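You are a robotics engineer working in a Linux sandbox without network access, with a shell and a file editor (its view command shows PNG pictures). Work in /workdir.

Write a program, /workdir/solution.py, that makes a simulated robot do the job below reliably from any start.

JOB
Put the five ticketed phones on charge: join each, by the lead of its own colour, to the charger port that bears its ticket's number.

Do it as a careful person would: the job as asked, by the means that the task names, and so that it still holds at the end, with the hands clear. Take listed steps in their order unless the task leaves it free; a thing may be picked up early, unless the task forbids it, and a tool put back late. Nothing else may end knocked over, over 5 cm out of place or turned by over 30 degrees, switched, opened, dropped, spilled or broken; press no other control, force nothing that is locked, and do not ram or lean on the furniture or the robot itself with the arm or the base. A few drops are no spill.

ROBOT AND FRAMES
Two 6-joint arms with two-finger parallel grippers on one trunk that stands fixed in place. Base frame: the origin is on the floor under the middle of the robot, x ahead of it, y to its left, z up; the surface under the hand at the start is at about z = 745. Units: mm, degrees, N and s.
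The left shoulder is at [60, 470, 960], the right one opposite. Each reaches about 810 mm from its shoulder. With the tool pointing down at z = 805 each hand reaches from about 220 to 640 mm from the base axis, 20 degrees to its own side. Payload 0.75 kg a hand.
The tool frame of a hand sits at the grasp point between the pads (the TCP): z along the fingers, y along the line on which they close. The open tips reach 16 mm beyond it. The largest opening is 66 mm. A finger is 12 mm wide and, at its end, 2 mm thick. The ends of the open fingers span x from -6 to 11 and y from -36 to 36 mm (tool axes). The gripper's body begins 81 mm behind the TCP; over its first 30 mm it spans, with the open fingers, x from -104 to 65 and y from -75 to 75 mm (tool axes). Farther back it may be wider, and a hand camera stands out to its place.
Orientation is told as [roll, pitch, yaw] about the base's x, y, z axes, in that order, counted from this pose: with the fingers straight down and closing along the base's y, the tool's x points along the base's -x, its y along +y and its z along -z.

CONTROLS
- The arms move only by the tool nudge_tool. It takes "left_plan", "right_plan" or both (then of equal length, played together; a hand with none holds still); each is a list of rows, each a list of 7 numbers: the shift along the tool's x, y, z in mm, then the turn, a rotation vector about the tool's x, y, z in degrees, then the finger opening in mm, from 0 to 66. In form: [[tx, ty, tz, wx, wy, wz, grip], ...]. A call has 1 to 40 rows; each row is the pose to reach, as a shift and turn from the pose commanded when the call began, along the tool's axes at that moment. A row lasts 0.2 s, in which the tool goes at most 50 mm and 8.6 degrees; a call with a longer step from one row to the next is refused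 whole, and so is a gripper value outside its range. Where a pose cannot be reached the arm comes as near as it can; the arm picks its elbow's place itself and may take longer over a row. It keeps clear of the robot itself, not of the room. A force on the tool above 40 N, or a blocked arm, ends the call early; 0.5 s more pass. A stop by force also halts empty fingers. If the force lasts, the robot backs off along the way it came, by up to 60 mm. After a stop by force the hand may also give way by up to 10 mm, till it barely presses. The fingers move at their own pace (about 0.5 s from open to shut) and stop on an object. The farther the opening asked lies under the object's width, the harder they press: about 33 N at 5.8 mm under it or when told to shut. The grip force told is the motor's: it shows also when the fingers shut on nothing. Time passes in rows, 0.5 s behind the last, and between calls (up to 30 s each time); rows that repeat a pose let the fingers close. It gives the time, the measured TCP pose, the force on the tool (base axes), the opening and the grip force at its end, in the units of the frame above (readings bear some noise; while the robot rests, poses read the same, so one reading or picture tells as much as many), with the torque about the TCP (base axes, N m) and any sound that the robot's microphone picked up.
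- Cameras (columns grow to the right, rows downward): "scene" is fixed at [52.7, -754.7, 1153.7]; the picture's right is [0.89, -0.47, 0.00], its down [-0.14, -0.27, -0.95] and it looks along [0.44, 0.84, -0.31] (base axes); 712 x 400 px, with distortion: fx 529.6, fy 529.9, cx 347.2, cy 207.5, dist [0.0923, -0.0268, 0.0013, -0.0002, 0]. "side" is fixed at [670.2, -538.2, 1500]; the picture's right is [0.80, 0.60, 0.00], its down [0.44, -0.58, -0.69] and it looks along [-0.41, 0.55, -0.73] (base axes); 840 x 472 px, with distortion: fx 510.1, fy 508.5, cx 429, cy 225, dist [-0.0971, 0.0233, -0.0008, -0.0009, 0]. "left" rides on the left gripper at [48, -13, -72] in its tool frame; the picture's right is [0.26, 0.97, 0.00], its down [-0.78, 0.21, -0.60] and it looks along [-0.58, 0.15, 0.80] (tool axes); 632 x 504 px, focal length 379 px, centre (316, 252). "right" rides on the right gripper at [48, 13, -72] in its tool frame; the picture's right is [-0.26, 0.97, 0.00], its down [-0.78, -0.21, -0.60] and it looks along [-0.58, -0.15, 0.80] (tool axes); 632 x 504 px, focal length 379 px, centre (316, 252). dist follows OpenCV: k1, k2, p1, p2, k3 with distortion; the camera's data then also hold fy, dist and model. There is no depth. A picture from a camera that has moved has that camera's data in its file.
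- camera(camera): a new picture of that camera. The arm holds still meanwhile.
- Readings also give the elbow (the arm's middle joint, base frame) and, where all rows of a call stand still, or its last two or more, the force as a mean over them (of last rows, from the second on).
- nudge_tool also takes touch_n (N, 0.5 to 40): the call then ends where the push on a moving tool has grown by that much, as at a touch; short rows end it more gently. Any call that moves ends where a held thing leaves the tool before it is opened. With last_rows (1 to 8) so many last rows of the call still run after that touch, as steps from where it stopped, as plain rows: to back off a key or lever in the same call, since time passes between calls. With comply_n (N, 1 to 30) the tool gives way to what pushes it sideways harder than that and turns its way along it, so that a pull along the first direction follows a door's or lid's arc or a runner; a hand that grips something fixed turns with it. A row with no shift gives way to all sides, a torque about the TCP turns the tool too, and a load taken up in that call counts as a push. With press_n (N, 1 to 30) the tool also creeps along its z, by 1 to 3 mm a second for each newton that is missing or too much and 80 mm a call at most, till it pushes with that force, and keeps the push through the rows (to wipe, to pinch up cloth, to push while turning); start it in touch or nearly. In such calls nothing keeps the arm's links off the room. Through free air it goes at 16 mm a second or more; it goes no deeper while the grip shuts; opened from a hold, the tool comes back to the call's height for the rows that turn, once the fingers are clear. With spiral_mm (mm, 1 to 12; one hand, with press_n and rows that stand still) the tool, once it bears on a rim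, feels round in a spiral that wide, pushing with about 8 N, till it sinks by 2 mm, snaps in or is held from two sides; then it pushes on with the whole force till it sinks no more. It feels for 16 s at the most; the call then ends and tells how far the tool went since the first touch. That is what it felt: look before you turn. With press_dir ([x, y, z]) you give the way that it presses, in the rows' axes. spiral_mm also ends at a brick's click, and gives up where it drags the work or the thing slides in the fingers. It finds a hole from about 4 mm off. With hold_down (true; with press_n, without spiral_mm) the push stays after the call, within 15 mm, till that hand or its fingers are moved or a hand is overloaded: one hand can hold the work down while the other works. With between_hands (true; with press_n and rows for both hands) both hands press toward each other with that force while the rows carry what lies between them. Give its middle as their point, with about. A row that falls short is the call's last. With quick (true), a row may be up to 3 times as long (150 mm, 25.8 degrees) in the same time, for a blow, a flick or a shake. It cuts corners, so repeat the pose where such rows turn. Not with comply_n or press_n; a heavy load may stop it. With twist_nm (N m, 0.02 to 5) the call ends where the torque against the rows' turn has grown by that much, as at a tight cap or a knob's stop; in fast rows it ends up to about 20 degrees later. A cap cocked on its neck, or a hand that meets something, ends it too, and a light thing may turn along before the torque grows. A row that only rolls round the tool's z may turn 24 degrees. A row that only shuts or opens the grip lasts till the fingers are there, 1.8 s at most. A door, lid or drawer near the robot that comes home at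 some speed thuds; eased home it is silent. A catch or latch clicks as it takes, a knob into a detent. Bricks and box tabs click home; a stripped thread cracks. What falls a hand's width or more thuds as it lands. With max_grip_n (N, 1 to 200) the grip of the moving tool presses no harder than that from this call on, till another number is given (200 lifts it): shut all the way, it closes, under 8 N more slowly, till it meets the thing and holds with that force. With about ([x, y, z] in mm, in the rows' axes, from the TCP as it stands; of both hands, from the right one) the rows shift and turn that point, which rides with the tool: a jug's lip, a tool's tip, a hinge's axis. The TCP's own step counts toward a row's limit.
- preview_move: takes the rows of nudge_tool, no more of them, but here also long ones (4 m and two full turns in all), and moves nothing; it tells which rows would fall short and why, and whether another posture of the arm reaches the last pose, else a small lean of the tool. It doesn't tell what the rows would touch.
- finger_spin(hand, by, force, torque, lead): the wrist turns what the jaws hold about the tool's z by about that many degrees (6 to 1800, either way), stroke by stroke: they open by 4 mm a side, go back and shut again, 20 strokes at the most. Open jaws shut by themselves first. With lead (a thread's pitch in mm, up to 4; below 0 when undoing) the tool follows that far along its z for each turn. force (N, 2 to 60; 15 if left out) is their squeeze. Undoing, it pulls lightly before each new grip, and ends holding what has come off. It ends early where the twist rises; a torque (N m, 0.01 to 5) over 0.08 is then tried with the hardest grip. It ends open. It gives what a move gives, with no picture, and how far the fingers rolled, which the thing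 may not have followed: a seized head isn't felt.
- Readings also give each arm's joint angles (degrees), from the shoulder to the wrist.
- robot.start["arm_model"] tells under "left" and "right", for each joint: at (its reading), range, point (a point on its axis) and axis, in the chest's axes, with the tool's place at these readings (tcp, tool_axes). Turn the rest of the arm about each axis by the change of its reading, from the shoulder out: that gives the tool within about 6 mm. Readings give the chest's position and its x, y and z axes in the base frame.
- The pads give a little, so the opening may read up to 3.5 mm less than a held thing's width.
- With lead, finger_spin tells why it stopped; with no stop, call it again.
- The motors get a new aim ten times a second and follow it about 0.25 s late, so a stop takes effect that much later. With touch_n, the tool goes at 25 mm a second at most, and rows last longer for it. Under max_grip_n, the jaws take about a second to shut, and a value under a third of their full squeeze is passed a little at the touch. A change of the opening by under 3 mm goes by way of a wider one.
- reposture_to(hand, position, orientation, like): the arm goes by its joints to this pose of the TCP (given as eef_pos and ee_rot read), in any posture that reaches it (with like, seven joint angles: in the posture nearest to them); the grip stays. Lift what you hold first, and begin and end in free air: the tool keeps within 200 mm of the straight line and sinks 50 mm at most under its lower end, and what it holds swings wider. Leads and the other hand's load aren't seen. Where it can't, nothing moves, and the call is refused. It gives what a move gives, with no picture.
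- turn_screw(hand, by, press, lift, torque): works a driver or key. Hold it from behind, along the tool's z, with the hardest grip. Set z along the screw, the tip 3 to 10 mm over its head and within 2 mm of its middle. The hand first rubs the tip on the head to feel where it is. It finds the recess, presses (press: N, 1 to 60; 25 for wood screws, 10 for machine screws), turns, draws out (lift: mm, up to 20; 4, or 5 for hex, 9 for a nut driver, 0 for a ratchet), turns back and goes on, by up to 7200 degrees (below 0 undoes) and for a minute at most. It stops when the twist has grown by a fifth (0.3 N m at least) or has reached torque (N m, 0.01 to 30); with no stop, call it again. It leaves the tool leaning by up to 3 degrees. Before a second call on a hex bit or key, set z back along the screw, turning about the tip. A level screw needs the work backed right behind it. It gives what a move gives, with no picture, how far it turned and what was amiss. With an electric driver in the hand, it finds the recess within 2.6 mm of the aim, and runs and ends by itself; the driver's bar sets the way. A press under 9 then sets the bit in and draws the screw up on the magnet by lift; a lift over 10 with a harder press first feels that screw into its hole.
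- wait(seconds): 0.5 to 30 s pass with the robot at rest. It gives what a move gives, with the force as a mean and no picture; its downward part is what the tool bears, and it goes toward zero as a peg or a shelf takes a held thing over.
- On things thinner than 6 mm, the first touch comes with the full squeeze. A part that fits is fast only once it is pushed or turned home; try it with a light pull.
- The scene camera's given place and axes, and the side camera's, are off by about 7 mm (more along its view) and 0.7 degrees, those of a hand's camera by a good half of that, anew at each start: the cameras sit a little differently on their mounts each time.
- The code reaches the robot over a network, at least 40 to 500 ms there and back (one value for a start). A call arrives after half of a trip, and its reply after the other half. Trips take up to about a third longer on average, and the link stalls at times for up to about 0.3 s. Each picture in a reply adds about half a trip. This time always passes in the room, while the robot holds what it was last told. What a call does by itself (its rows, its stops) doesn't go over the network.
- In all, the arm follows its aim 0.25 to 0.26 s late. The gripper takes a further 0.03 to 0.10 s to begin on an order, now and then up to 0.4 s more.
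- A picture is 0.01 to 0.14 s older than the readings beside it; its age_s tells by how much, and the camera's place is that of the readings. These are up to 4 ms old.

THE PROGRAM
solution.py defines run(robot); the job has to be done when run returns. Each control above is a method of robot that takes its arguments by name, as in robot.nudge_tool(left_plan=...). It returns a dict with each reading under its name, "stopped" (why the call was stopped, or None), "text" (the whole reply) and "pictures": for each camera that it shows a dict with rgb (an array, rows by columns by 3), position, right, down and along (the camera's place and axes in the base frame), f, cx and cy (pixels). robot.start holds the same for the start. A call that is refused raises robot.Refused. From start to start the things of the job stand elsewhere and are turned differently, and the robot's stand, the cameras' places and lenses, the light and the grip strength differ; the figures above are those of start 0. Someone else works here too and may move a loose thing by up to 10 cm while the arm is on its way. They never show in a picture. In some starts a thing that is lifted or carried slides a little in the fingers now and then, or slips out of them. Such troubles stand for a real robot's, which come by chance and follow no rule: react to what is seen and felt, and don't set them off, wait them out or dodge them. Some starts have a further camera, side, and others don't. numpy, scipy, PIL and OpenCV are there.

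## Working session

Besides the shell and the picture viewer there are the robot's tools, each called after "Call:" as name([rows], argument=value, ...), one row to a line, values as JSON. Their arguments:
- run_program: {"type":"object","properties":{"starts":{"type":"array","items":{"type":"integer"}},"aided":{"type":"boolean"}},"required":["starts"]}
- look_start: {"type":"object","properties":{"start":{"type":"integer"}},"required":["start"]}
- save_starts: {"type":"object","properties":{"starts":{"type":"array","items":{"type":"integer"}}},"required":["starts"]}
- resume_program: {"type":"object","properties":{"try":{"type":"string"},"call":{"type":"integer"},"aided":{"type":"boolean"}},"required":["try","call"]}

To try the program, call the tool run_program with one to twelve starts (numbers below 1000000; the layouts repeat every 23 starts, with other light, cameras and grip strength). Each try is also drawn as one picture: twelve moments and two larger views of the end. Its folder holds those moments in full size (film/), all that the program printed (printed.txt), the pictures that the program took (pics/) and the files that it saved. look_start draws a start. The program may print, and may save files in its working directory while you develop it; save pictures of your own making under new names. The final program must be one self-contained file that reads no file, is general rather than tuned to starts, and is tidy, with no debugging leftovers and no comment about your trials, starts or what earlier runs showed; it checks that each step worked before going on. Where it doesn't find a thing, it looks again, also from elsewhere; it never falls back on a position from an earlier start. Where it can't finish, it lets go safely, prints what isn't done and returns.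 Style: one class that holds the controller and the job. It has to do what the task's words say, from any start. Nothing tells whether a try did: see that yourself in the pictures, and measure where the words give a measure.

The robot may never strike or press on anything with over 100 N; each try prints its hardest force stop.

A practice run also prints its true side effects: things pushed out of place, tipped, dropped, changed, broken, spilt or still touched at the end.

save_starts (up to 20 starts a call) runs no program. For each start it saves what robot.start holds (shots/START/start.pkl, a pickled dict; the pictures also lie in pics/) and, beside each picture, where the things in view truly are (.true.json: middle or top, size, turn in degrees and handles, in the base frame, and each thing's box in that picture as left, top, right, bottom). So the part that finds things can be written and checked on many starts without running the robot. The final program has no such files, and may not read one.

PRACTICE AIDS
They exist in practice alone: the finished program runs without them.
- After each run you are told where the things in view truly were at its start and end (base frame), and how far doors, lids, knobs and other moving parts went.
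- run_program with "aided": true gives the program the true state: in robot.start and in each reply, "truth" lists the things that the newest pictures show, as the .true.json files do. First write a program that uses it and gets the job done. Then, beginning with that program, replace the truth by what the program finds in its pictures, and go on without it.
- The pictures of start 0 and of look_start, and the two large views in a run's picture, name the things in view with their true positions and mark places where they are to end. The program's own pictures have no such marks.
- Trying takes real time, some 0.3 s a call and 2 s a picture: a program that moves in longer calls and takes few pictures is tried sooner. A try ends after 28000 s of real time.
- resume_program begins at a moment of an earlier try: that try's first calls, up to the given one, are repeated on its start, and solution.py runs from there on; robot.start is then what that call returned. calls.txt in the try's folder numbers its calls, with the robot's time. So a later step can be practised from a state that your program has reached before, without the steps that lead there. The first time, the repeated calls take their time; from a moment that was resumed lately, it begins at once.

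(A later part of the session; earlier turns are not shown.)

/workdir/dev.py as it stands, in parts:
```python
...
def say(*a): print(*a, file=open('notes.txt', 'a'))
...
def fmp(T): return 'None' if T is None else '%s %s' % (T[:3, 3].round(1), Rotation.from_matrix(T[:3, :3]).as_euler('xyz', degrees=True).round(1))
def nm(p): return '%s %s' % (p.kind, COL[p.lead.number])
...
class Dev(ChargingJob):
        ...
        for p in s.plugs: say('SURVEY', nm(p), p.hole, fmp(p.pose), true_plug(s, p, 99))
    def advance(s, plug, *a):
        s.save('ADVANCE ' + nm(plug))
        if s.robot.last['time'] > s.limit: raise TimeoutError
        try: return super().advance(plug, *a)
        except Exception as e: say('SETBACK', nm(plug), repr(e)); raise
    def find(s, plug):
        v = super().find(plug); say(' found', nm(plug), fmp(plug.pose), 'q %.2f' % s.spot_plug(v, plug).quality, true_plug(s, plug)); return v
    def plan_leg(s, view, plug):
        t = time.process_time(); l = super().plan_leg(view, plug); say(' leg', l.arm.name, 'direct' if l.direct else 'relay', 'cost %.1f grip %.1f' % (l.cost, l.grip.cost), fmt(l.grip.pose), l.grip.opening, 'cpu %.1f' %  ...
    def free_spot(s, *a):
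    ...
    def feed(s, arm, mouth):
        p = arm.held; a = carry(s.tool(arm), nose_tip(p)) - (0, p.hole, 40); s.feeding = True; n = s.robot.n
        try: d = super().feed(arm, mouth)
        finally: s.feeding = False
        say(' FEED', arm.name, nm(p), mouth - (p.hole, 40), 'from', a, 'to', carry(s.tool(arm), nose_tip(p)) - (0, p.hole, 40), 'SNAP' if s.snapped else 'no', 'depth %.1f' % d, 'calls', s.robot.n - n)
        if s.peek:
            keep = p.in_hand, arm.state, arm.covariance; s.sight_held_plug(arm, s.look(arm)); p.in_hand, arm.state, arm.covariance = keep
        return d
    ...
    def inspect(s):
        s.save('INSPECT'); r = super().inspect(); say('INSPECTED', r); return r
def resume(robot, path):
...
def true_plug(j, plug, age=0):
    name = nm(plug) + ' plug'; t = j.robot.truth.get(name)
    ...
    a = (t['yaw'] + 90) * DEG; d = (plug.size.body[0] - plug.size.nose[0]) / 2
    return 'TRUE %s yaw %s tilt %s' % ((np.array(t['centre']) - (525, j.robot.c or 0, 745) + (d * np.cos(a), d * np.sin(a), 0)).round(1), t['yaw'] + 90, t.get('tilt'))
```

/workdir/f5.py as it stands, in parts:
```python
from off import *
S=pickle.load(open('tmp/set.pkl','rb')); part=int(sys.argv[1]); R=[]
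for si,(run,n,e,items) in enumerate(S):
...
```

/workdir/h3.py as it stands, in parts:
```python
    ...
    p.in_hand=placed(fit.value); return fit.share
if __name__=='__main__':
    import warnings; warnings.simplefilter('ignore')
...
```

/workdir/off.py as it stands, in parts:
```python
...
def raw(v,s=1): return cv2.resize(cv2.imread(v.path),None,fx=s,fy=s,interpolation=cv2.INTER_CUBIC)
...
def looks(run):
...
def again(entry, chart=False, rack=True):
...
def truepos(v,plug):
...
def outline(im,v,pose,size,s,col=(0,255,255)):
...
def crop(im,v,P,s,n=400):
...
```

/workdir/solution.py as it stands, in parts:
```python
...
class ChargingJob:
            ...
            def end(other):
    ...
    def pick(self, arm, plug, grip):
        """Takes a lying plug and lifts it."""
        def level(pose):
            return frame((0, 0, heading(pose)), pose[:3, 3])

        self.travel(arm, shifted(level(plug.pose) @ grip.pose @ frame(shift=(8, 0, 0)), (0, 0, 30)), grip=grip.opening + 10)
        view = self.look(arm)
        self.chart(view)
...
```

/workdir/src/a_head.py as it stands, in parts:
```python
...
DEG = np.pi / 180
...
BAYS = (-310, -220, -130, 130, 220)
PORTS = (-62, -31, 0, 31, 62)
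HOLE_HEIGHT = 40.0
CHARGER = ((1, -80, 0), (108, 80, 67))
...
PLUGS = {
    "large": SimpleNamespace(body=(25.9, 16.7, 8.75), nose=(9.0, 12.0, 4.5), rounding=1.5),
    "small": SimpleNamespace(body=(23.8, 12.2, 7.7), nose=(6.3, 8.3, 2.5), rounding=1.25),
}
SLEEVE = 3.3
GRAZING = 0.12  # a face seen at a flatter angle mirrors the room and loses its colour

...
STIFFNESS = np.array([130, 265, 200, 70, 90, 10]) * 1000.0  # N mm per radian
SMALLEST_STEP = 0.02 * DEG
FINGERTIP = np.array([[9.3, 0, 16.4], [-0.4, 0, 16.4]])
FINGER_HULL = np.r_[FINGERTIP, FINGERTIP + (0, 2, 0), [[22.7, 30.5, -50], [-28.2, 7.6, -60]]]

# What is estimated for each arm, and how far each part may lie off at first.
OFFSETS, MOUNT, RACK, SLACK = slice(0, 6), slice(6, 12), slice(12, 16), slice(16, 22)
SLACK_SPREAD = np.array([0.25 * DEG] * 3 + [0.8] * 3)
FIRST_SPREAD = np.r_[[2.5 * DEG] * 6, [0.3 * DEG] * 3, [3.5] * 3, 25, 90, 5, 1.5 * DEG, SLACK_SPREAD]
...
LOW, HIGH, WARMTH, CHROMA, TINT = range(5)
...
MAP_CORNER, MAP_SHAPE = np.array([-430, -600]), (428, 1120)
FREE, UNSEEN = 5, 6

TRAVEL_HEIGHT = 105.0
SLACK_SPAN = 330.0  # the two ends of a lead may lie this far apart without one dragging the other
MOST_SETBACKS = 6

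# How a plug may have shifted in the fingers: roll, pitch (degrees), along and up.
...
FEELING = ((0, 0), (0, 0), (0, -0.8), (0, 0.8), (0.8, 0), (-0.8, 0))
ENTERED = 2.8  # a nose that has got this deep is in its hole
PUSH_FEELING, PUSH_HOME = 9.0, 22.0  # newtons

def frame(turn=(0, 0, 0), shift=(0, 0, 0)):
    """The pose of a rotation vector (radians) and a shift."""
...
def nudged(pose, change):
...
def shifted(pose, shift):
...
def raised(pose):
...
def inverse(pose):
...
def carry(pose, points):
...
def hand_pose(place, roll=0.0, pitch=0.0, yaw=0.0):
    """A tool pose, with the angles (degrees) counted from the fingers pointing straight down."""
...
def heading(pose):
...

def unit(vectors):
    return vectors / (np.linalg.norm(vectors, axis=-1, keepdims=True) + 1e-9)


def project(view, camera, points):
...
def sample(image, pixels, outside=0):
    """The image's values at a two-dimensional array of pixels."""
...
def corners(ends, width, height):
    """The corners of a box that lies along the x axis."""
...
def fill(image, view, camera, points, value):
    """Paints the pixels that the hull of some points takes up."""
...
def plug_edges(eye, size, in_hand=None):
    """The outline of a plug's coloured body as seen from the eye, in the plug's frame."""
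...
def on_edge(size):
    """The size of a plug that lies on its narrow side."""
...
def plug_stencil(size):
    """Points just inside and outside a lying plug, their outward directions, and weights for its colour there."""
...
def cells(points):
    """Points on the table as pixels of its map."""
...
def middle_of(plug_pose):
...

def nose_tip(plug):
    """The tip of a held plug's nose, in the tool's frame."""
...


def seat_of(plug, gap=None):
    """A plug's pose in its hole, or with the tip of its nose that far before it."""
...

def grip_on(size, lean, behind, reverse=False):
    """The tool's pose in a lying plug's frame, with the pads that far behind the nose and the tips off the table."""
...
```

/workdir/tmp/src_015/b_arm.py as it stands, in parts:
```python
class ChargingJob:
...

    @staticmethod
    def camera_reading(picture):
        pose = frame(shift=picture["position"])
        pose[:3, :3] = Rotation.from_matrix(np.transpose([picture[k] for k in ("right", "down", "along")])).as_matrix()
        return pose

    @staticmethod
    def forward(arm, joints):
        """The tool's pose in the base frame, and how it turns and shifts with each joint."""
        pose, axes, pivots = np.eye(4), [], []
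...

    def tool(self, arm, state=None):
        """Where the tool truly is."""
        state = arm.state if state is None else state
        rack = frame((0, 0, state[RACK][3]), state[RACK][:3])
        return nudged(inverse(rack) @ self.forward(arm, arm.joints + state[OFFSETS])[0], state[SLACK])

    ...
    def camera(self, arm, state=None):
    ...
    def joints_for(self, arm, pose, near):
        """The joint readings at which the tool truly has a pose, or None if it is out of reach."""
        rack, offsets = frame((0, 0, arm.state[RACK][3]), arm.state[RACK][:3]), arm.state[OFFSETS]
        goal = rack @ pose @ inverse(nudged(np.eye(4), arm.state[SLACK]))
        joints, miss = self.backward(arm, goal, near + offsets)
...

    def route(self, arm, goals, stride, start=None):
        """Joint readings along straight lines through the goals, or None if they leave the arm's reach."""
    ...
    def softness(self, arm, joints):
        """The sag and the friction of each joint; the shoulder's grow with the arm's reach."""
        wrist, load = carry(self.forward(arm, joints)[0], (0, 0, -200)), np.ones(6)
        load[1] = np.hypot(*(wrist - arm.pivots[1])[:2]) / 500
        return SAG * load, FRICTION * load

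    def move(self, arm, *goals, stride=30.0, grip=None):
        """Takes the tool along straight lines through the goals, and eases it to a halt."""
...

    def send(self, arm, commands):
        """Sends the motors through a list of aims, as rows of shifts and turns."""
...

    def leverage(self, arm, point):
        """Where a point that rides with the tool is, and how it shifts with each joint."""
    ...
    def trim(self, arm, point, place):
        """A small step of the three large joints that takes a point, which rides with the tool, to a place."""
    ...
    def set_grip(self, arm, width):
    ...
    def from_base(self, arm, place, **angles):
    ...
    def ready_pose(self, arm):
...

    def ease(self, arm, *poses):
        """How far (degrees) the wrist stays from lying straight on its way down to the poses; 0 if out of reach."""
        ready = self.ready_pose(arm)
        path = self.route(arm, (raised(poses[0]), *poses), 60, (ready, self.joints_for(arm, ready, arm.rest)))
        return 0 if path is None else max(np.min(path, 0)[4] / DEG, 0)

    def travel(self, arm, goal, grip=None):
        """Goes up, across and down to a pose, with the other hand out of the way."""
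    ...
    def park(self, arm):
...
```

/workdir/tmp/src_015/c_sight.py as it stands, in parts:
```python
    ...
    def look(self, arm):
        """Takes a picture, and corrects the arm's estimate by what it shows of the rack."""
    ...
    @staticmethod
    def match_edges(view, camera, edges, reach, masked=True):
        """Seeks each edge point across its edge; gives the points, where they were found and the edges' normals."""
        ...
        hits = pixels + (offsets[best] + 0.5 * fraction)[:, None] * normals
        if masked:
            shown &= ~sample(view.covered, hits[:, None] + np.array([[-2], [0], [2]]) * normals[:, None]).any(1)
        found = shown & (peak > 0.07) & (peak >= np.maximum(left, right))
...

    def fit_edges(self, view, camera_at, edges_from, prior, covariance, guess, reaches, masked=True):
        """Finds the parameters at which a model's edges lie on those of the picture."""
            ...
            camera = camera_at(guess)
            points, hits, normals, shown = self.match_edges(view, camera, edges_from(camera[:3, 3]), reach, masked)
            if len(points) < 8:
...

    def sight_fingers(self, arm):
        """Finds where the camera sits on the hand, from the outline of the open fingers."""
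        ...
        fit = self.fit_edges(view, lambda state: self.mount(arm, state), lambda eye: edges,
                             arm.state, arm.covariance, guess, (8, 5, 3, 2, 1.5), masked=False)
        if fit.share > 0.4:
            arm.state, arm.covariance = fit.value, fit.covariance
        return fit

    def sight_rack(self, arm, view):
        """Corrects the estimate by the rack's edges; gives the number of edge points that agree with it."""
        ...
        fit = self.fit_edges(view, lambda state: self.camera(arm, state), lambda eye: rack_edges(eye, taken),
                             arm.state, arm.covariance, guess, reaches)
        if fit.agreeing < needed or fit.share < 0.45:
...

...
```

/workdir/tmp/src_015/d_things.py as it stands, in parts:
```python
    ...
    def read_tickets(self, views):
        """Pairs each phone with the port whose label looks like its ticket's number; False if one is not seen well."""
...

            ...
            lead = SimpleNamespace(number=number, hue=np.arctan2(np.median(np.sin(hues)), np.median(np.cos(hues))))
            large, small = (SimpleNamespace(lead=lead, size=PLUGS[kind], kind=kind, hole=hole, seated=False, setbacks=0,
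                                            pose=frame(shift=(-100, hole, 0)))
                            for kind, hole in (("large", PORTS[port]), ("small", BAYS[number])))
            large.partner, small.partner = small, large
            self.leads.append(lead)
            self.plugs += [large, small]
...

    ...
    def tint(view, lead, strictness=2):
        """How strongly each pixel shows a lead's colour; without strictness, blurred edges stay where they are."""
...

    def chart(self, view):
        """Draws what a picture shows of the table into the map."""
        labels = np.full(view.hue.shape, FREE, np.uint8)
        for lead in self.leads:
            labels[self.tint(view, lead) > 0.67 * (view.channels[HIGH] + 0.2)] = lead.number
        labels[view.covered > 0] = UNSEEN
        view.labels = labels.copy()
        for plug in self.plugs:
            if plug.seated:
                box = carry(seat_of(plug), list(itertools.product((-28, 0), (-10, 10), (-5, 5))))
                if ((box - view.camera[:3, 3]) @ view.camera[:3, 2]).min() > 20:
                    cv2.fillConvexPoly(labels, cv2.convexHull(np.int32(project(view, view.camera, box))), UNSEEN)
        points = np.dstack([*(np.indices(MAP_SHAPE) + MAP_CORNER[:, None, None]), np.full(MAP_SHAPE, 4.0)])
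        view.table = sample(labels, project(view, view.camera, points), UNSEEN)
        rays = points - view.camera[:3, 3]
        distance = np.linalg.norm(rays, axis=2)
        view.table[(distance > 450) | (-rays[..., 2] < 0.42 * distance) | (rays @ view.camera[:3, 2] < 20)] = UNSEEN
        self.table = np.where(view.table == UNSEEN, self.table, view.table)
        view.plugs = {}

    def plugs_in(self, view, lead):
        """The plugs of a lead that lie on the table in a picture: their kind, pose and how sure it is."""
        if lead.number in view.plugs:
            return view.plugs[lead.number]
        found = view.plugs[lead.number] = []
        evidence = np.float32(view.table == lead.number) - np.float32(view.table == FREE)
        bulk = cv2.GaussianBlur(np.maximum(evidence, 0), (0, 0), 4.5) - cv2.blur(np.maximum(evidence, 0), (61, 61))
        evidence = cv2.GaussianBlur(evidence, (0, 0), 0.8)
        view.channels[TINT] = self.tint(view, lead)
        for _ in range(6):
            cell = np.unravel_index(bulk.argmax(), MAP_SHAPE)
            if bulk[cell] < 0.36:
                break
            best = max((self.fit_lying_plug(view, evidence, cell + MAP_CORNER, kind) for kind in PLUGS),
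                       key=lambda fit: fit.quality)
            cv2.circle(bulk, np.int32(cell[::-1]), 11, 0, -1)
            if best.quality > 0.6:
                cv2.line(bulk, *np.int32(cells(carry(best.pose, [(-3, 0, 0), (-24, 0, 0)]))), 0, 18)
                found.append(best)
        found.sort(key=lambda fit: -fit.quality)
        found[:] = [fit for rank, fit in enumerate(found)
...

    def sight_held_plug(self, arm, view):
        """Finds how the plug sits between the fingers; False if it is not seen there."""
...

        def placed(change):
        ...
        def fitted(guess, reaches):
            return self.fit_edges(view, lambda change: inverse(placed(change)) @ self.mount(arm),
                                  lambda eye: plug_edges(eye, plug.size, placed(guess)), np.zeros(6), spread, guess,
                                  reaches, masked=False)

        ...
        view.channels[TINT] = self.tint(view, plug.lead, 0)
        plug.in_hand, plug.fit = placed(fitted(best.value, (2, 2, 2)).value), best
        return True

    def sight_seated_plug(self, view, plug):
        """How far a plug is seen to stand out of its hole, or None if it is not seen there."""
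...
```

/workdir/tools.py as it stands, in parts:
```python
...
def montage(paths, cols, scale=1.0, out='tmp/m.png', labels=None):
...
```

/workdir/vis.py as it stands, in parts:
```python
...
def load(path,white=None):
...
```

```bash
cd /workdir && cat > f6.py <<'E'
from off import *
import collections
S=pickle.load(open('tmp/set.pkl','rb')); R=pickle.load(open('tmp/r0.pkl','rb'))+pickle.load(open('tmp/r1.pkl','rb'))
G=collections.defaultdict(list)
for r in R: G[r['si'],r['ln']].append(r)
def herr(r,t): return abs((heading(r['pose'])/DEG-t[1]+90)%180-90), 
true=[];false=[]
for k,g in G.items():
    T=g[0]['T']
    for r in g:
        m=middle_of(r['pose']); r['q']=(r['score']+r['share'])/2
        r['near']=[kk for kk,t in T.items() if np.hypot(*(m-t[0])[:2])<5 and herr(r,t)[0]<15]
        r['close']=[kk for kk,t in T.items() if np.hypot(*(m-t[0])[:2])<20]
    for kk,t in T.items():
        if not t[5]: continue
        c=[r for r in g if kk in r['near']]; b=max(c,key=lambda r:r['q']) if c else None
        o=max([r for r in g if kk in r['close']],key=lambda r:r['q'],default=None)
        true.append((k,kk,t,b,o))
    f=[r for r in g if not r['close'] and r['kind'] in r['loose']]
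    if f: false.append((k,max(f,key=lambda r:r['q'])))
q=np.array([t[3]['q'] if t[3] else 0 for t in true]); print('true',np.histogram(q,np.arange(0,1.01,.1))[0]); print('false',np.histogram([f[1]['q'] for f in false],np.arange(0,1.01,.1))[0])
cm=collections.Counter()
for k,kk,t,b,o in true:
    if b: cm[kk,int(t[3]),b['kind'],b['edge'],'lifted' if t[4]>1 else '']+=1
for k in sorted(cm): print(k,cm[k])
def cut(si,P,txt,fits):
    run,n,e,_=S[si]; job,arm,v=again(e,rack=False); im=raw(v,2)
    for r in fits:
        if r: outline(im,v,r['pose'],on_edge(PLUGS[r['kind']]) if r['edge'] else PLUGS[r['kind']],2,(255,255,255))
    im=crop(im,v,P,2,220); cv2.putText(im,txt,(2,12),0,.42,(255,255,255),1); return im
if __name__=='__main__':
    bad=[t for t in true if not t[3] or t[3]['q']<.6 or t[4] is not t[3]]; print(len(bad))
    montage([cut(k[0],t[0],'%d %s %s %s'%(k[0],kk[0],'%.2f/%.2f'%(b['score'],b['share']) if b else '-','%s%d %.2f/%.2f'%(o['kind'][0],o['edge'],o['score'],o['share']) if o and o is not b else ''),[o]) for k,kk,t,b,o in bad[:48]],8)
    ff=sorted(false,key=lambda f:-f[1]['q'])[:24]
    montage([cut(k[0],middle_of(r['pose']),'%d %s%d %.2f/%.2f b%.2f'%(k[0],r['kind'][0],r['edge'],r['score'],r['share'],r['b']),[r]) for k,r in ff],8,out='tmp/n.png')
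E
python f6.py
```

```text
true [ 80   0   1   1   5  15  30  85 140   9]
false [53  0 24 14 44  3 10  0  0  0]
('large', 9, 'large', 0, '') 90
('large', 9, 'small', 0, '') 2
('large', 10, 'large', 0, '') 11
('large', 12, 'large', 0, '') 2
('large', 13, 'large', 0, '') 2
('large', 14, 'large', 0, '') 1
('large', 17, 'large', 0, '') 1
('large', 17, 'small', 1, '') 1
('large', 18, 'large', 0, '') 1
('large', 19, 'small', 0, '') 1
('large', 19, 'small', 1, '') 1
('small', 8, 'large', 0, '') 1
('small', 8, 'large', 1, '') 12
('small', 8, 'small', 0, '') 98
('small', 8, 'small', 1, '') 5
('small', 9, 'large', 1, '') 1
('small', 9, 'small', 0, '') 10
('small', 10, 'small', 0, '') 7
('small', 11, 'small', 0, '') 1
('small', 11, 'small', 1, '') 2
('small', 12, 'large', 1, '') 1
('small', 12, 'small', 0, '') 2
('small', 13, 'large', 0, '') 1
('small', 13, 'small', 1, '') 7
('small', 14, 'large', 1, '') 4
('small', 14, 'small', 0, '') 7
('small', 14, 'small', 1, '') 2
('small', 15, 'small', 0, '') 3
('small', 15, 'small', 1, '') 1
('small', 16, 'small', 0, '') 1
('small', 17, 'small', 0, '') 2
('small', 20, 'large', 0, '') 1
('small', 20, 'large', 1, '') 1
('small', 20, 'small', 0, '') 2
('small', 26, 'small', 0, 'lifted') 1
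('small', 26, 'small', 1, 'lifted') 1
104
```

View /workdir/tmp/m.png

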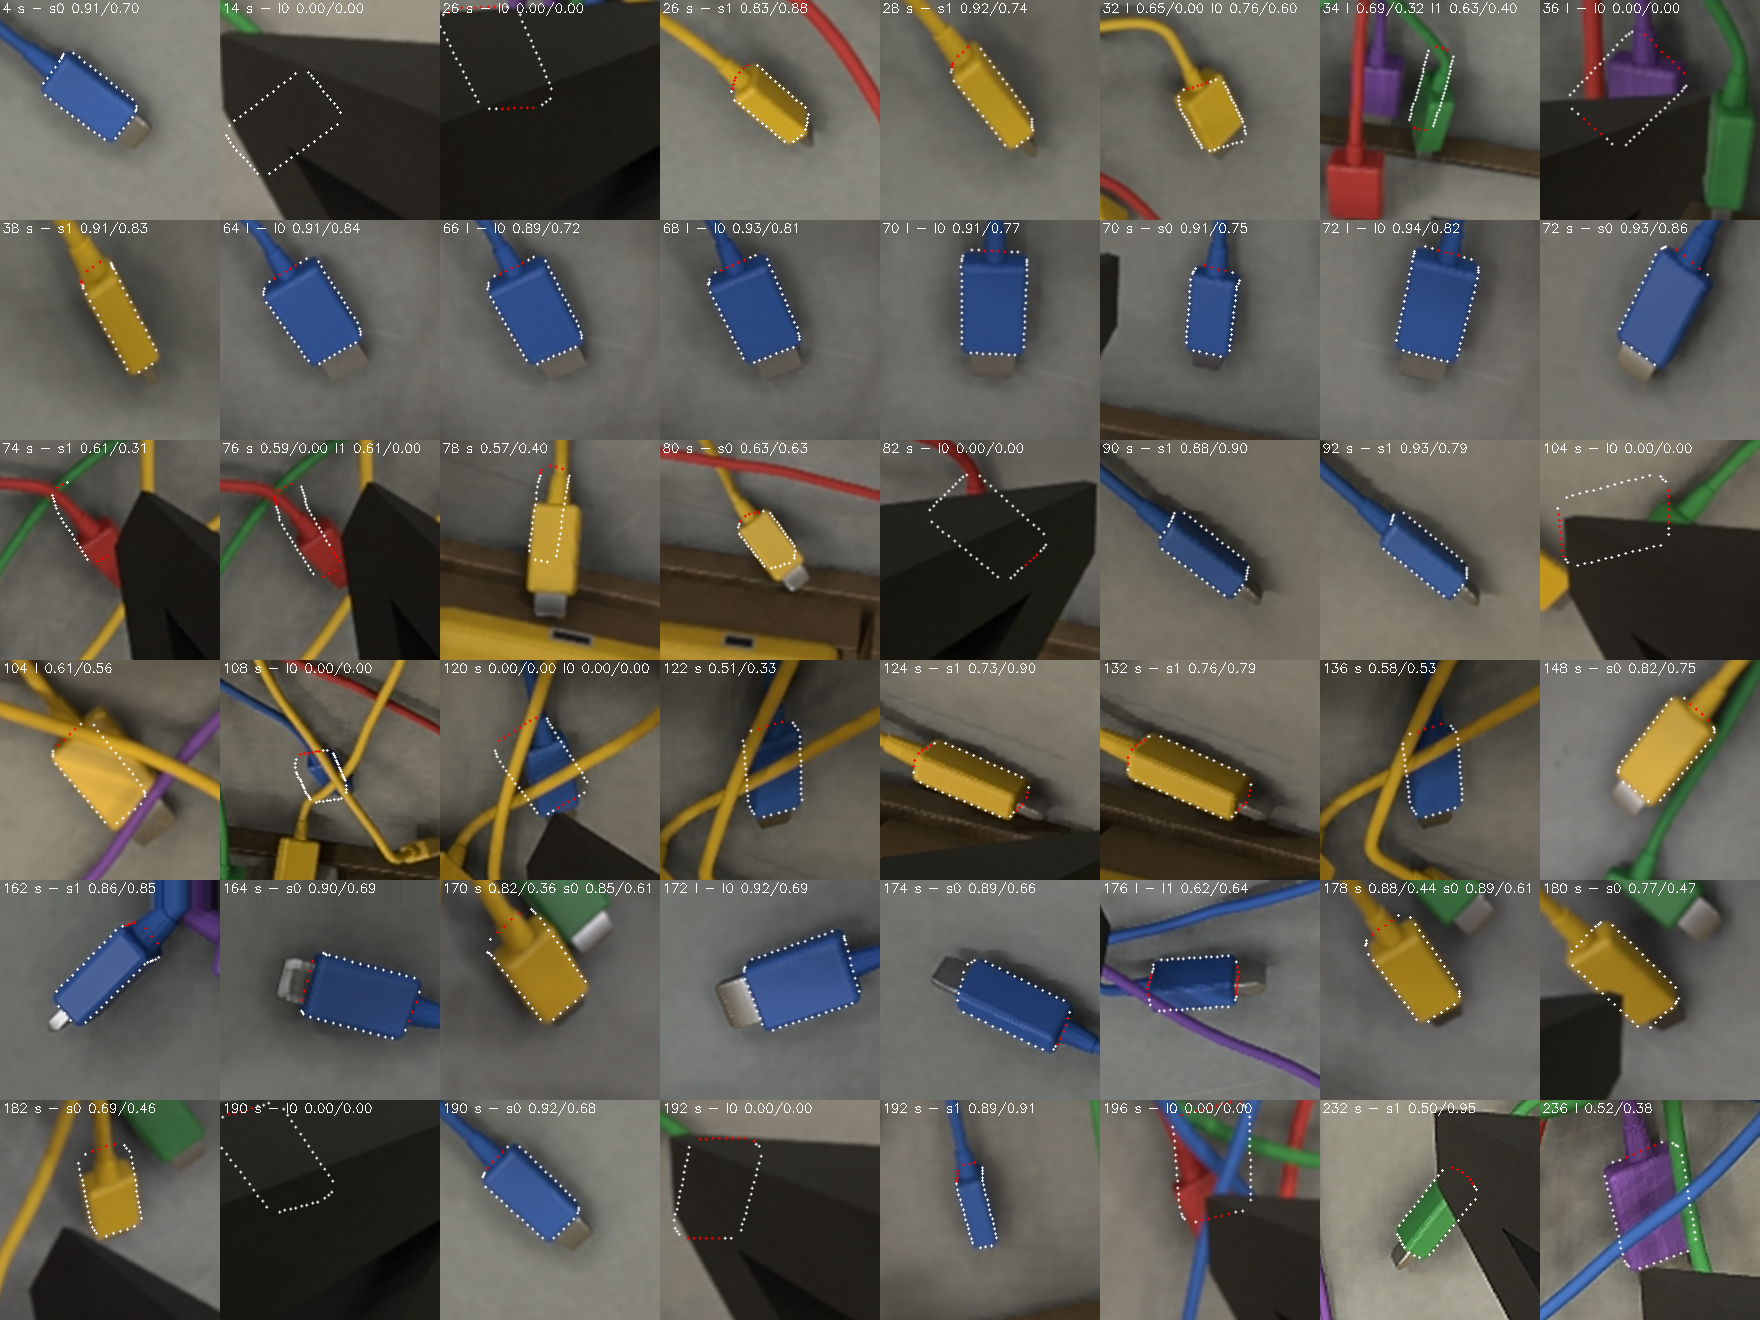

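View /workdir/tmp/n.png

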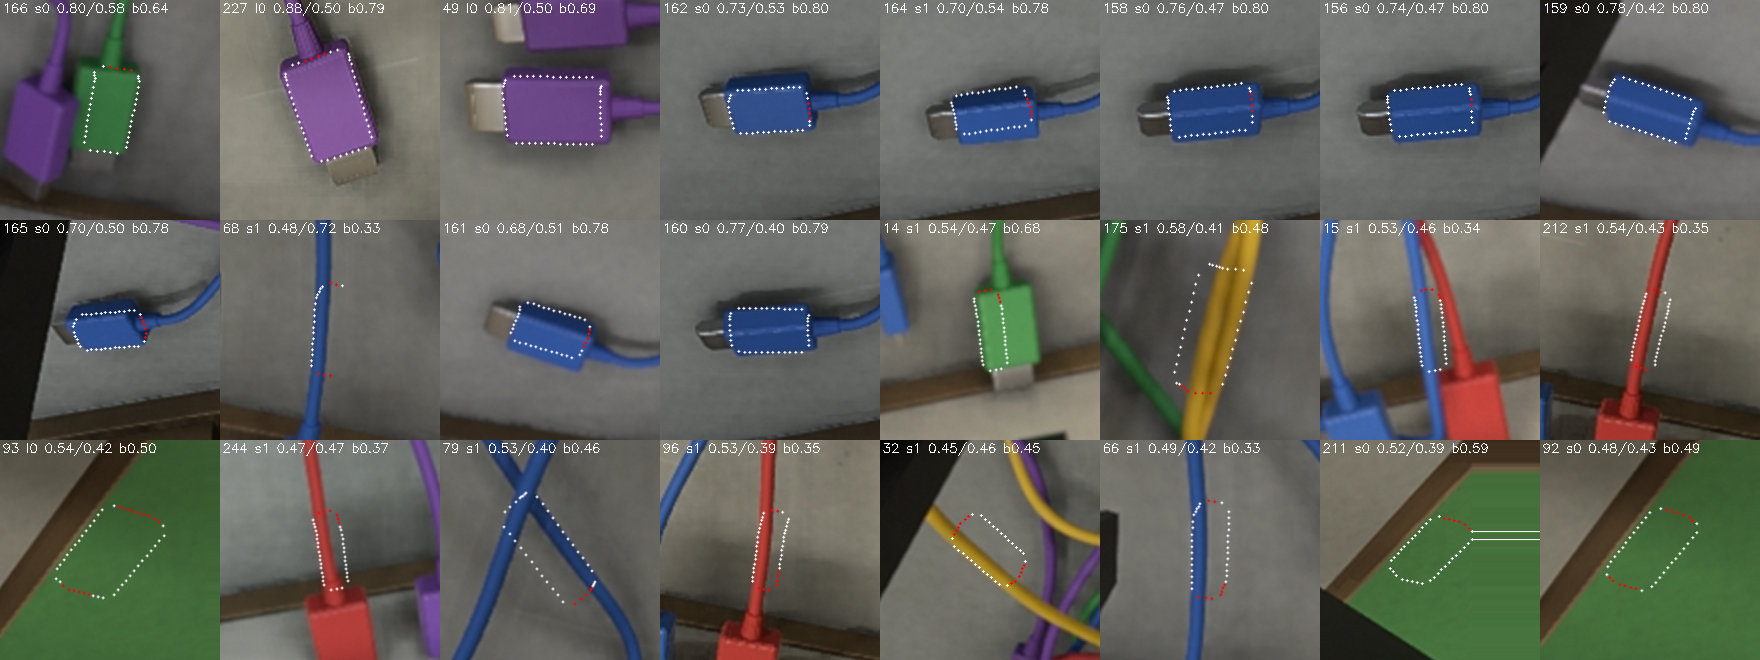

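```bash
cd /workdir && python - <<'E'
def sub(p,a,b):
    s=open(p).read(); assert a in s,(p,a); open(p,'w').write(s.replace(a,b))
p='src/a_head.py'
sub(p,'''SLEEVE = 3.3
''','''SLEEVE, CABLE = 3.3, 2.25  # radii
''')
sub(p,'''FINGER_HULL = np.r_[FINGERTIP, FINGERTIP + (0, 2, 0), [[22.7, 30.5, -50], [-28.2, 7.6, -60]]]
''','''FINGER_HULL = np.r_[FINGERTIP, FINGERTIP + (0, 2, 0), [[22.7, 30.5, -50], [-28.2, 7.6, -60]]]
GRIPPER_BODY = np.array(list(itertools.product((-104, 65), (-75, 75), (-81, -111))))
WRIST, REACH = np.array([0, 0, -200, 1.0]), 588.0  # the wrist in the tool's frame, and how far it gets from the shoulder
PAD_GIVE = 0.7
''')
sub(p,'''TRAVEL_HEIGHT = 105.0
SLACK_SPAN = 330.0  # the two ends of a lead may lie this far apart without one dragging the other
MOST_SETBACKS = 6
''','''TRAVEL_HEIGHT, NEAR_LOOK, WIDE_LOOK = 105.0, 125.0, 230.0
SLACK_SPAN = 330.0  # the two ends of a lead may lie this far apart without one dragging the other
TOPPLING = 40 * DEG  # a plug on its narrow side falls flat when it is let go at this roll
ROUNDS, TURNS_PER_ROUND = 3, 7
''')
sub(p,'''PUSH_FEELING, PUSH_HOME = 9.0, 22.0  # newtons''','''PUSH_FEELING, PUSH_HOME = 9.0, 24.0  # newtons''')
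sub(p,'''def unit(vectors):''','''def level(pose):
    return frame((0, 0, heading(pose)), pose[:3, 3])


def unit(vectors):''')
s=open(p).read(); i=s.index('def grip_on(')
s=s[:i]+'''def grip_on(height, lean, behind, reverse=False):
    """The tool's pose in the frame of a lying thing of that height, with the pads that far behind its origin."""
    pose = hand_pose((0, 0, 0), pitch=lean, yaw=180 * reverse)
    pose[2, 3] = min(2.0, height - 4) - height / 2 - carry(pose, FINGERTIP)[:, 2].min()
    pad = carry(pose, (4, 0, 0))
    pose[0, 3] = -behind - pad[0] - pose[0, 2] * (1.5 - pad[2]) / pose[2, 2]
    return pose


def finger_points(opening):
    """Points along the edges of both fingers, in the tool's frame."""
    edges = np.linspace(FINGER_HULL[:4], FINGER_HULL[[4, 5, 4, 5]], 8).reshape(-1, 3) + (0, opening / 2, 0)
    return np.r_[edges, edges * (1, -1, 1)]


def clears_rack(pose, opening):
    points = carry(pose, np.r_[finger_points(opening), GRIPPER_BODY])
    return not np.any((points[:, 0] > -2) & (points[:, 2] < CHARGER[1][2] + 5))
'''
open(p,'w').write(s)

p='src/b_arm.py'
sub(p,'''    def tool(self, arm, state=None):
        """Where the tool truly is."""
        state = arm.state if state is None else state
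        rack = frame((0, 0, state[RACK][3]), state[RACK][:3])
        return nudged(inverse(rack) @''','''    @staticmethod
    def rack(state):
        """The rack's pose in the base frame."""
        return frame((0, 0, state[RACK][3]), state[RACK][:3])

    def tool(self, arm, state=None):
        """Where the tool truly is."""
        state = arm.state if state is None else state
        return nudged(inverse(self.rack(state)) @''')
sub(p,'''        rack, offsets = frame((0, 0, arm.state[RACK][3]), arm.state[RACK][:3]), arm.state[OFFSETS]
        goal = rack @ pose''','''        offsets = arm.state[OFFSETS]
        goal = self.rack(arm.state) @ pose''')
sub(p,'''        wrist, load = carry(self.forward(arm, joints)[0], (0, 0, -200)), np.ones(6)
        load[1] = np.hypot(*(wrist - arm.pivots[1])[:2]) / 500''','''        wrist, load = self.forward(arm, joints)[0] @ WRIST, np.ones(6)
        load[1] = np.hypot(*(wrist[:2] - arm.pivots[1][:2])) / 500''')
sub(p,'''    def ease(self, arm, *poses):
        """How far (degrees) the wrist stays from lying straight on its way down to the poses; 0 if out of reach."""
        ready = self.ready_pose(arm)
        path = self.route(arm, (raised(poses[0]), *poses), 60, (ready, self.joints_for(arm, ready, arm.rest)))
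''','''    def spare_reach(self, arm, poses):
        """About how much farther the arm could stretch than it has to for some poses."""
        wrists = (self.rack(arm.state) @ poses @ WRIST)[..., :3]
        return REACH - np.linalg.norm(wrists - arm.pivots[1], axis=-1)

    def ease(self, arm, pose):
        """How far (degrees) the wrist stays from lying straight on its way down to a pose; 0 if out of reach."""
        if self.spare_reach(arm, pose) < -15:
            return 0
        ready = self.ready_pose(arm)
        path = self.route(arm, (raised(pose), pose), 60, (ready, self.joints_for(arm, ready, arm.rest)))
''')

p='src/c_sight.py'
sub(p,'def match_edges(view, camera, edges, reach, masked=True):','def match_edges(view, camera, edges, reach, hidden):')
sub(p,'''        if masked:
            shown &= ~sample(view.covered, hits''','''        if hidden is not None:
            shown &= ~sample(hidden, hits''')
sub(p,'guess, reaches, masked=True):','guess, reaches, hidden=None):')
sub(p,'edges_from(camera[:3, 3]), reach, masked)','edges_from(camera[:3, 3]), reach, hidden)')
sub(p,'(8, 5, 3, 2, 1.5), masked=False)','(8, 5, 3, 2, 1.5))')
sub(p,'''            arm.state, arm.covariance = fit.value, fit.covariance
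        return fit

''','''            arm.state, arm.covariance = fit.value, fit.covariance

''')
sub(p,'''                             arm.state, arm.covariance, guess, reaches)''','''                             arm.state, arm.covariance, guess, reaches, view.covered)''')

p='src/d_things.py'
sub(p,'''            large, small = (SimpleNamespace(lead=lead, size=PLUGS[kind], kind=kind, hole=hole, seated=False, setbacks=0,
                                            pose=frame(shift=(-100, hole, 0)))
                            for kind, hole in (("large", PORTS[port]), ("small", BAYS[number])))
            large.partner, small.partner = small, large
''','''            large, small = (SimpleNamespace(lead=lead, kind=kind, hole=hole, size=PLUGS[kind], seated=False, setbacks=0,
                                            pose=frame(shift=(-100, hole, 0)), seen=False, toppled=0, mistakes=[])
                            for kind, hole in (("large", PORTS[port]), ("small", BAYS[number])))
            large.partner, small.partner, lead.plugs = small, large, (large, small)
''')
s=open(p).read(); i=s.index('    def chart(self'); j=s.index('    def sight_held_plug'); k=s.index('    def sight_seated_plug')
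held=s[j:k].replace('''np.zeros(6), spread, guess,
                                  reaches, masked=False)''','''np.zeros(6), spread, guess, reaches)''').replace('plug.in_hand, plug.fit = placed(fitted(best.value, (2, 2, 2)).value), best','plug.in_hand, plug.fit = placed(fitted(best.value, (2, 2, 2)).value), best')
s=s[:i]+'''    def chart(self, view):
        """Sorts a picture's pixels by the leads' colours, and draws what it shows of the table into the map."""
        view.labels = np.full(view.hue.shape, FREE, np.uint8)
        for lead in self.leads:
            view.labels[self.tint(view, lead) > 0.67 * (view.channels[HIGH] + 0.2)] = lead.number
        view.labels[view.covered > 0] = UNSEEN
        labels = view.labels.copy()
        for plug in self.plugs:
            if plug.seated:
                fill(labels, view, view.camera, carry(seat_of(plug), corners((-28, 0), 20, 10)), UNSEEN)
        points = np.dstack([*(np.indices(MAP_SHAPE) + MAP_CORNER[:, None, None]), np.full(MAP_SHAPE, 4.0)])
        view.table = sample(labels, project(view, view.camera, points), UNSEEN)
        rays = points - view.camera[:3, 3]
        distance = np.linalg.norm(rays, axis=2)
        view.table[(distance > 450) | (-rays[..., 2] < 0.42 * distance) | (rays @ view.camera[:3, 2] < 20)] = UNSEEN
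        self.table = np.where(view.table == UNSEEN, self.table, view.table)
        view.fits = {}

    def plugs_in(self, view, lead):
        """Where a picture shows, or seems to show, loose plugs of a lead; the likeliest come first."""
        loose = [plug for plug in lead.plugs if not plug.seated]
        own = np.float32(view.table == lead.number)
        evidence = cv2.GaussianBlur(own - (view.table == FREE), (0, 0), 0.8)
        bulk = cv2.GaussianBlur(own, (0, 0), 4.5) - cv2.blur(own, (61, 61))
        view.channels[TINT] = self.tint(view, lead)
        view.hidden = cv2.dilate(np.uint8((view.labels != FREE) & (view.labels != lead.number)), np.ones((3, 3)))
        fits = [self.fit_lying_plug(view, evidence, middle_of(plug.pose)[:2], plug, plug.size, heading(plug.pose))
                for plug in loose if plug.seen]
        for _ in range(5):
            cell = np.unravel_index(bulk.argmax(), MAP_SHAPE)
            if bulk[cell] > 0.36:
                fits += [self.fit_lying_plug(view, evidence, cell + MAP_CORNER, plug, size)
                         for plug in loose for size in (PLUGS[plug.kind], on_edge(PLUGS[plug.kind]))]
                cv2.circle(bulk, np.int32(cell[::-1]), 16, 0, -1)
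        fits = sorted(filter(None, fits), key=lambda fit: -fit.merit)
        return [fit for rank, fit in enumerate(fits) if all(apart(fit.pose, other.pose) > 12 for other in fits[:rank])]

    def spot_plug(self, view, plug, least=0.62):
        """The best fit for a plug in a picture, or None."""
        if plug.lead.number not in view.fits:
            view.fits[plug.lead.number] = self.plugs_in(view, plug.lead)
        return next((fit for fit in view.fits[plug.lead.number] if fit.hole == plug.hole and fit.merit > least), None)

    def fit_lying_plug(self, view, evidence, near, plug, size, known_heading=None):
        """Fits a plug near a place: first a stencil to its colour on the table, then its outline to the picture."""
        points, outward, weights = plug_stencil(size)
        ray = np.r_[near, 4] - view.camera[:3, 3]
        smear = ray[:2] / ray[2] * (size.body[2] / 2 - 0.5)
        if known_heading is None:
            steps, turns = np.arange(-12, 12.1, 1.5), np.arange(0, 360, 7.5) * DEG
        else:
            steps, turns = np.arange(-5, 5.1), known_heading + np.arange(-12, 12.1, 3) * DEG
        shifts = np.array(list(itertools.product(steps, repeat=2))) + near
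        turnings = np.array([frame((0, 0, turn))[:2, :2].T for turn in turns])
        turned = points @ turnings + np.sign(outward @ turnings @ smear)[..., None] * smear
        scores = sample(evidence, cells(turned[:, None] + shifts[:, None]).reshape(-1, len(points), 2)) @ weights
        turn, shift = divmod(scores.argmax(), len(shifts))
        guess = frame((0, 0, turns[turn]), (*shifts[shift], size.body[2] / 2)) @ frame(shift=(size.body[0] / 2, 0, 0))
        rim = carry(guess, list(itertools.product((-30, -12, 4), (-9, 0, 9), (0,))))
        unseen = np.mean(sample(view.table, cells(rim)[None], UNSEEN) == UNSEEN)
        if scores.max() < (0.52 if known_heading is None else 0.35) or unseen > 0.3:
            return None
        reaches = np.maximum(np.array([3, 2, 1.2, 0.8, 0.6]) * view.focal / np.linalg.norm(ray), 2)
        fit = self.fit_edges(view, lambda change: inverse(nudged(guess, change)) @ view.camera,
                             lambda eye: plug_edges(eye, size), np.zeros(6),
                             np.diag([3 * DEG, 3 * DEG, 10 * DEG, 4, 4, 1.5]) ** 2, np.zeros(6), reaches, view.hidden)
        pose, flat = nudged(guess, fit.value) if fit.share > 0.45 else guess, size.body[1] > size.body[2]
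        quality = 0.6 * scores.max() + 0.4 * fit.share
        stayed = plug.seen and apart(pose, plug.pose) < 6 and pose[:3, 0] @ plug.pose[:3, 0] > 0.95
        merit = quality + 0.2 * stayed - 0.04 * (not flat) - plug.seen * min(apart(pose, plug.pose), 150) / 2500
        merit -= 0.1 * sum(apart(pose, mistake) < 10 for mistake in plug.mistakes)
        return SimpleNamespace(hole=plug.hole, size=size, pose=pose, quality=quality, merit=merit)

'''+held+'''    @staticmethod
    def seen_in_hole(view, plug):
        """Whether a picture shows a plug's colour where its back stands out of its hole."""
        back = carry(seat_of(plug), [[(x, y, 4) for x in (-21, -18, -15, -12) for y in (-4, 0, 4)]])
        return np.mean(sample(view.labels, project(view, view.camera, back), UNSEEN) == plug.lead.number) > 0.7
'''
open(p,'w').write(s)
sub('src/a_head.py','''def nose_tip(plug):''','''def apart(plug_pose, other):
    return np.hypot(*(middle_of(plug_pose) - middle_of(other))[:2])


def lies_flat(size):
    return size.body[1] > size.body[2]


def nose_tip(plug):''')
sub(p,"pose, flat = nudged(guess, fit.value) if fit.share > 0.45 else guess, size.body[1] > size.body[2]","pose = nudged(guess, fit.value) if fit.share > 0.45 else guess")
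sub(p,"0.04 * (not flat)","0.04 * (not lies_flat(size))")
E
cat > src/e_job.py <<'E'

    # ------------------------------------------------------------------ looking about

    def survey(self):
        """Finds the rack with both hands, reads the tickets and notes where the plugs lie."""
        views = []
        for arm in self.arms:
            self.sight_fingers(arm)
        for aside in ((0, 0, 0), (-40, 50, 40), (20, -30, -30)):
            for arm in self.arms:
                seen = []
                for place, pitch in (((400, 130, 960), -25), ((380, 20, 930), -10), ((400, 260, 930), -15)):
                    self.travel(arm, self.from_base(arm, np.add(place, aside) * (1, arm.side, 1), pitch=pitch))
                    seen.append(self.look(arm))
                for y in (0, 150, 260) if arm.side > 0 else (-175, -290, -360):
                    goal = hand_pose(np.add((-160, y, 150), aside), pitch=-5)
                    if any(view.rack_points for view in seen) and self.ease(arm, goal):
                        self.travel(arm, goal)
                        seen.append(self.look(arm))
                arm.located = arm.located or sum(view.rack_points > 0 for view in seen) >= 3
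                views += [view for view in seen if view.rack_points]
            if all(arm.located for arm in self.arms) and self.read_tickets(views):
                break
        else:
            raise RuntimeError("the charger and the tickets could not be made out")
        for view in views:
            self.chart(view)
        for plug in self.plugs:
            fits = [fit for view in views if (fit := self.spot_plug(view, plug))]
            support = [sum(other.merit for other in fits if apart(other.pose, fit.pose) < 10) for fit in fits]
            if fits:
                self.note(plug, fits[np.argmax(support)])
        for plug in self.plugs:
            plug.side = 1 if plug.pose[1, 3] > plug.partner.pose[1, 3] else -1

    @staticmethod
    def note(plug, fit):
        plug.pose, plug.size, plug.seen = fit.pose, fit.size, True

    def nearer_arms(self, y):
        """Both arms; first the one on whose side a place lies."""
        return sorted(self.arms, key=lambda arm: -arm.side * (y + arm.state[RACK][1]))

    def look_down(self, place, height, arms):
        """Looks down on a place of the table with the first hand that gets there; None if neither does."""
        for aside, arm in itertools.product((0, 45, 90), arms):
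            goal = hand_pose((min(place[0] + 24 - height / 3, -55), place[1] + aside * arm.side, height))
            if self.ease(arm, goal) > 10:
                self.travel(arm, goal, grip=66)
                view = self.look(arm)
                self.chart(view)
                return view
        return None

    def find(self, plug):
        """Finds a plug from close above; looks all over the table if it is not where it was."""
        last, least = middle_of(plug.pose)[:2], max(0.62 - 0.03 * plug.setbacks, 0.48)
        others = itertools.product((-80, -200), np.arange(-440, 441, 160) + self.random.uniform(-40, 40))
        others = sorted(others, key=lambda place: np.hypot(*(place - last)))
        if plug.partner.seated:
            others = [place for place in others if abs(place[1] - plug.partner.hole) < 450]
        for place, height in [(last, NEAR_LOOK), (last, WIDE_LOOK), *((place, WIDE_LOOK) for place in others)]:
            for _ in range(3):
                between = abs(place[1] + self.arms[0].state[RACK][1]) < 70
                view = self.look_down(place, height, self.nearer_arms(plug.hole if between else place[1]))
                fit = view and self.spot_plug(view, plug, least)
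                if not fit:
                    break
                if height == NEAR_LOOK and np.hypot(*(middle_of(fit.pose)[:2] - place)) < 35:
                    return self.note(plug, fit)
                place, height = middle_of(fit.pose)[:2], NEAR_LOOK
        raise RuntimeError("it was not found")

    # ------------------------------------------------------------------ planning

    def working_order(self):
        """The plugs, lead by lead, so that few come to lie under other leads.

        A lead twists where one end is carried past the other, and would roll a loose plug over; so that is left
        for its second end.
        """
        def covers(lead, plug):
            y, (low, high) = plug.pose[1, 3], sorted(end.hole for end in lead.plugs)
            return (low < y < high) + 1.5 * max(0, 1 - min(abs(y - low), abs(y - high)) / 60)

        def hindrance(leads):
            return sum(covers(lead, plug) for lead, later in itertools.combinations(leads, 2) for plug in later.plugs)

        def strain(plug):
            span = plug.side * (plug.hole - plug.partner.pose[1, 3])
            return max(30 - span, span / 100)

        leads = min(itertools.permutations(self.leads), key=hindrance)
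        return [plug for lead in leads for plug in sorted(lead.plugs, key=strain)]

    def clutter(self, lead, place, width, opening):
        """How much of the room that the open fingers need round a part of a lead is taken up by other things."""
        x, y = np.meshgrid(np.arange(-8, 8.1), np.arange(-opening / 2 - 3, opening / 2 + 3.1))
        labels = sample(self.table, cells(carry(place, np.dstack([x, y, 0 * x]))), UNSEEN)
        others = (labels < FREE) & ((labels != lead.number) | (np.abs(y) > width / 2 + 2.5))
        return others.mean() + 0.1 * np.mean(labels == UNSEEN)

    def trace_cable(self, plug):
        """Poses along the cable behind a lying plug, where the map shows it."""
        place, across, found = level(plug.pose) @ frame(shift=(-plug.size.body[0] - 3, 0, 0)), np.arange(-6, 6.1), []
        place[2, 3] = CABLE
        for _ in range(13):
            place = nudged(place, (0, 0, 0, -5, 0, 0))
            own = sample(self.table, cells(carry(place, [[(0, y, 0) for y in across]])), UNSEEN)[0] == plug.lead.number
            if 3 <= own.sum() <= 9:
                aside = across[own].mean()
                place = nudged(place, (0, 0, -aside / 9, 0, aside, 0))
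                found.append(place)
        return found

    def grips(self, plug):
        """Ways to take a lying plug by its body, or else by its cable; the best come first."""
        lying, (_, width, height), found = level(plug.pose), plug.size.body, []
        lying[2, 3] = height / 2
        leans = {-33: 0, -25: 0.2, -18: 0.5, 0: 0.6} if lies_flat(plug.size) else {0: 0, -18: 1.5, -33: 2}
        for behind, spare in itertools.product((12.5, 16, 9.5, 19, 6, 22), (14, 8)):
            cost = 40 * self.clutter(plug.lead, lying @ frame(shift=(-behind, 0, 0)), width, width + spare)
            cost += abs(behind - 13) / 8 + 0.3 * (spare < 10)
            for lean, reverse in [*((lean, False) for lean in leans), (0, True)]:
                found.append(SimpleNamespace(pose=grip_on(height, lean, behind, reverse), opening=width + spare,
                                             cost=cost + leans[lean] + reverse, on_body=True,
                                             plugs_in=lies_flat(plug.size) and lean < 0 and 9 < behind < 20))
        for place in self.trace_cable(plug):
            cost = 1 + 40 * self.clutter(plug.lead, place, 2 * CABLE, 15) + apart(place, lying) / 40
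            for lean, reverse in ((0, False), (-25, False), (0, True)):
                found.append(SimpleNamespace(pose=inverse(lying) @ place @ grip_on(2 * CABLE, lean, 0, reverse), opening=15,
                                             cost=cost + reverse - lean / 50, on_body=False, plugs_in=False))
        for grip in found:
            grip.cost += min(plug.setbacks, 4) * 0.5 * self.random.random()
        found = [grip for grip in found if clears_rack(lying @ grip.pose, grip.opening)]
        return lying, sorted(found, key=lambda grip: grip.cost)

    def plan_leg(self, plug):
        """The hand and the grip with which to take a plug, and whether they can plug it in as well."""
        (lying, grips), best = self.grips(plug), None
        for grip in grips:
            for rank, arm in enumerate(self.nearer_arms(plug.hole)):
                home = seat_of(plug, -plug.size.nose[0] - 3) @ grip.pose
                direct = grip.plugs_in and self.spare_reach(arm, home) > 6 * rank * (1 + plug.setbacks)
                detour = 3 + 1.5 * rank
                if best and grip.cost + (0 if direct else detour) >= best.cost:
                    continue
                taking = self.ease(arm, lying @ grip.pose)
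                if taking > 8:
                    plugging = direct and self.ease(arm, home)
                    cost = grip.cost + max(0, 20 - taking) / 15
                    cost += max(0, 20 - plugging) / 8 + 0.2 * rank if plugging > 8 else detour
                    if best is None or cost < best.cost:
                        best = SimpleNamespace(arm=arm, grip=grip, direct=plugging > 8, cost=cost)
        if best is None:
            raise RuntimeError("no hand reaches it")
        return best

    def free_spot(self, arm, plug, held_at):
        """A clear place where this hand can lay a plug down, if can be within reach of the hand that plugs it in."""
        clear = np.uint8((self.table == FREE) | (self.table == plug.lead.number))
        for other in self.plugs:
            if other is not plug:
                pose, tail = seat_of(other) if other.seated else other.pose, 90 if other is plug.partner else 45
                cv2.line(clear, *np.int32(cells(carry(pose, [(5, 0, 0), (-tail, 0, 0)]))), 0, 34 if other.seated else 16)
        room = cv2.distanceTransform(clear, cv2.DIST_L2, 3)
        anchor = (seat_of(plug.partner) if plug.partner.seated else plug.partner.pose)[:2, 3]
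        x, y, turn = np.array(list(itertools.product(range(-220, -29, 10), range(-400, 401, 10), (0, -15, 15)))).T
        spots = np.tile(np.eye(4), (len(x), 1, 1))
        splay = np.clip((y - anchor[1]) / 8, -35, 35)
        spots[:, :3, :3] = Rotation.from_euler("z", (splay + turn)[:, None], degrees=True).as_matrix()
        spots[:, :3, 3] = np.c_[x, y, 0 * x + plug.size.body[2] / 2]
        outline = np.array([(along, side, 0, 1) for along, width in ((-36, 0), (-24, 6), (-12, 8), (0, 8), (6, 0))
                            for side in (-width, width)])
        clearance = sample(room, cells((spots @ outline.T).transpose(0, 2, 1))).min(1)
        taker, usual = self.nearer_arms(plug.hole)[0], grip_on(plug.size.body[2], -33, 12.5)
        spare = np.min([self.spare_reach(taker, spots @ frame((0, 0, doubt * DEG)) @ usual) for doubt in (-20, 20)], 0)
        costs = np.abs(turn) / 8 + np.abs(y - plug.pose[1, 3]) / 60 + np.abs(x + 110) / 60 - np.minimum(clearance, 20)
        costs += np.maximum(0, 10 - spare) / 5 + np.maximum(0, 45 - plug.side * (y - anchor[1])) / 3
        costs += np.maximum(0, np.hypot(x - anchor[0], y - anchor[1]) - SLACK_SPAN) / 5
        tippings = [np.eye(4)]
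        if not lies_flat(plug.size) and abs(held_at[0, 2]) < 0.1:
            tippings.insert(0, frame((TOPPLING * (-1) ** plug.toppled, 0, 0)))
        for tipping in tippings:
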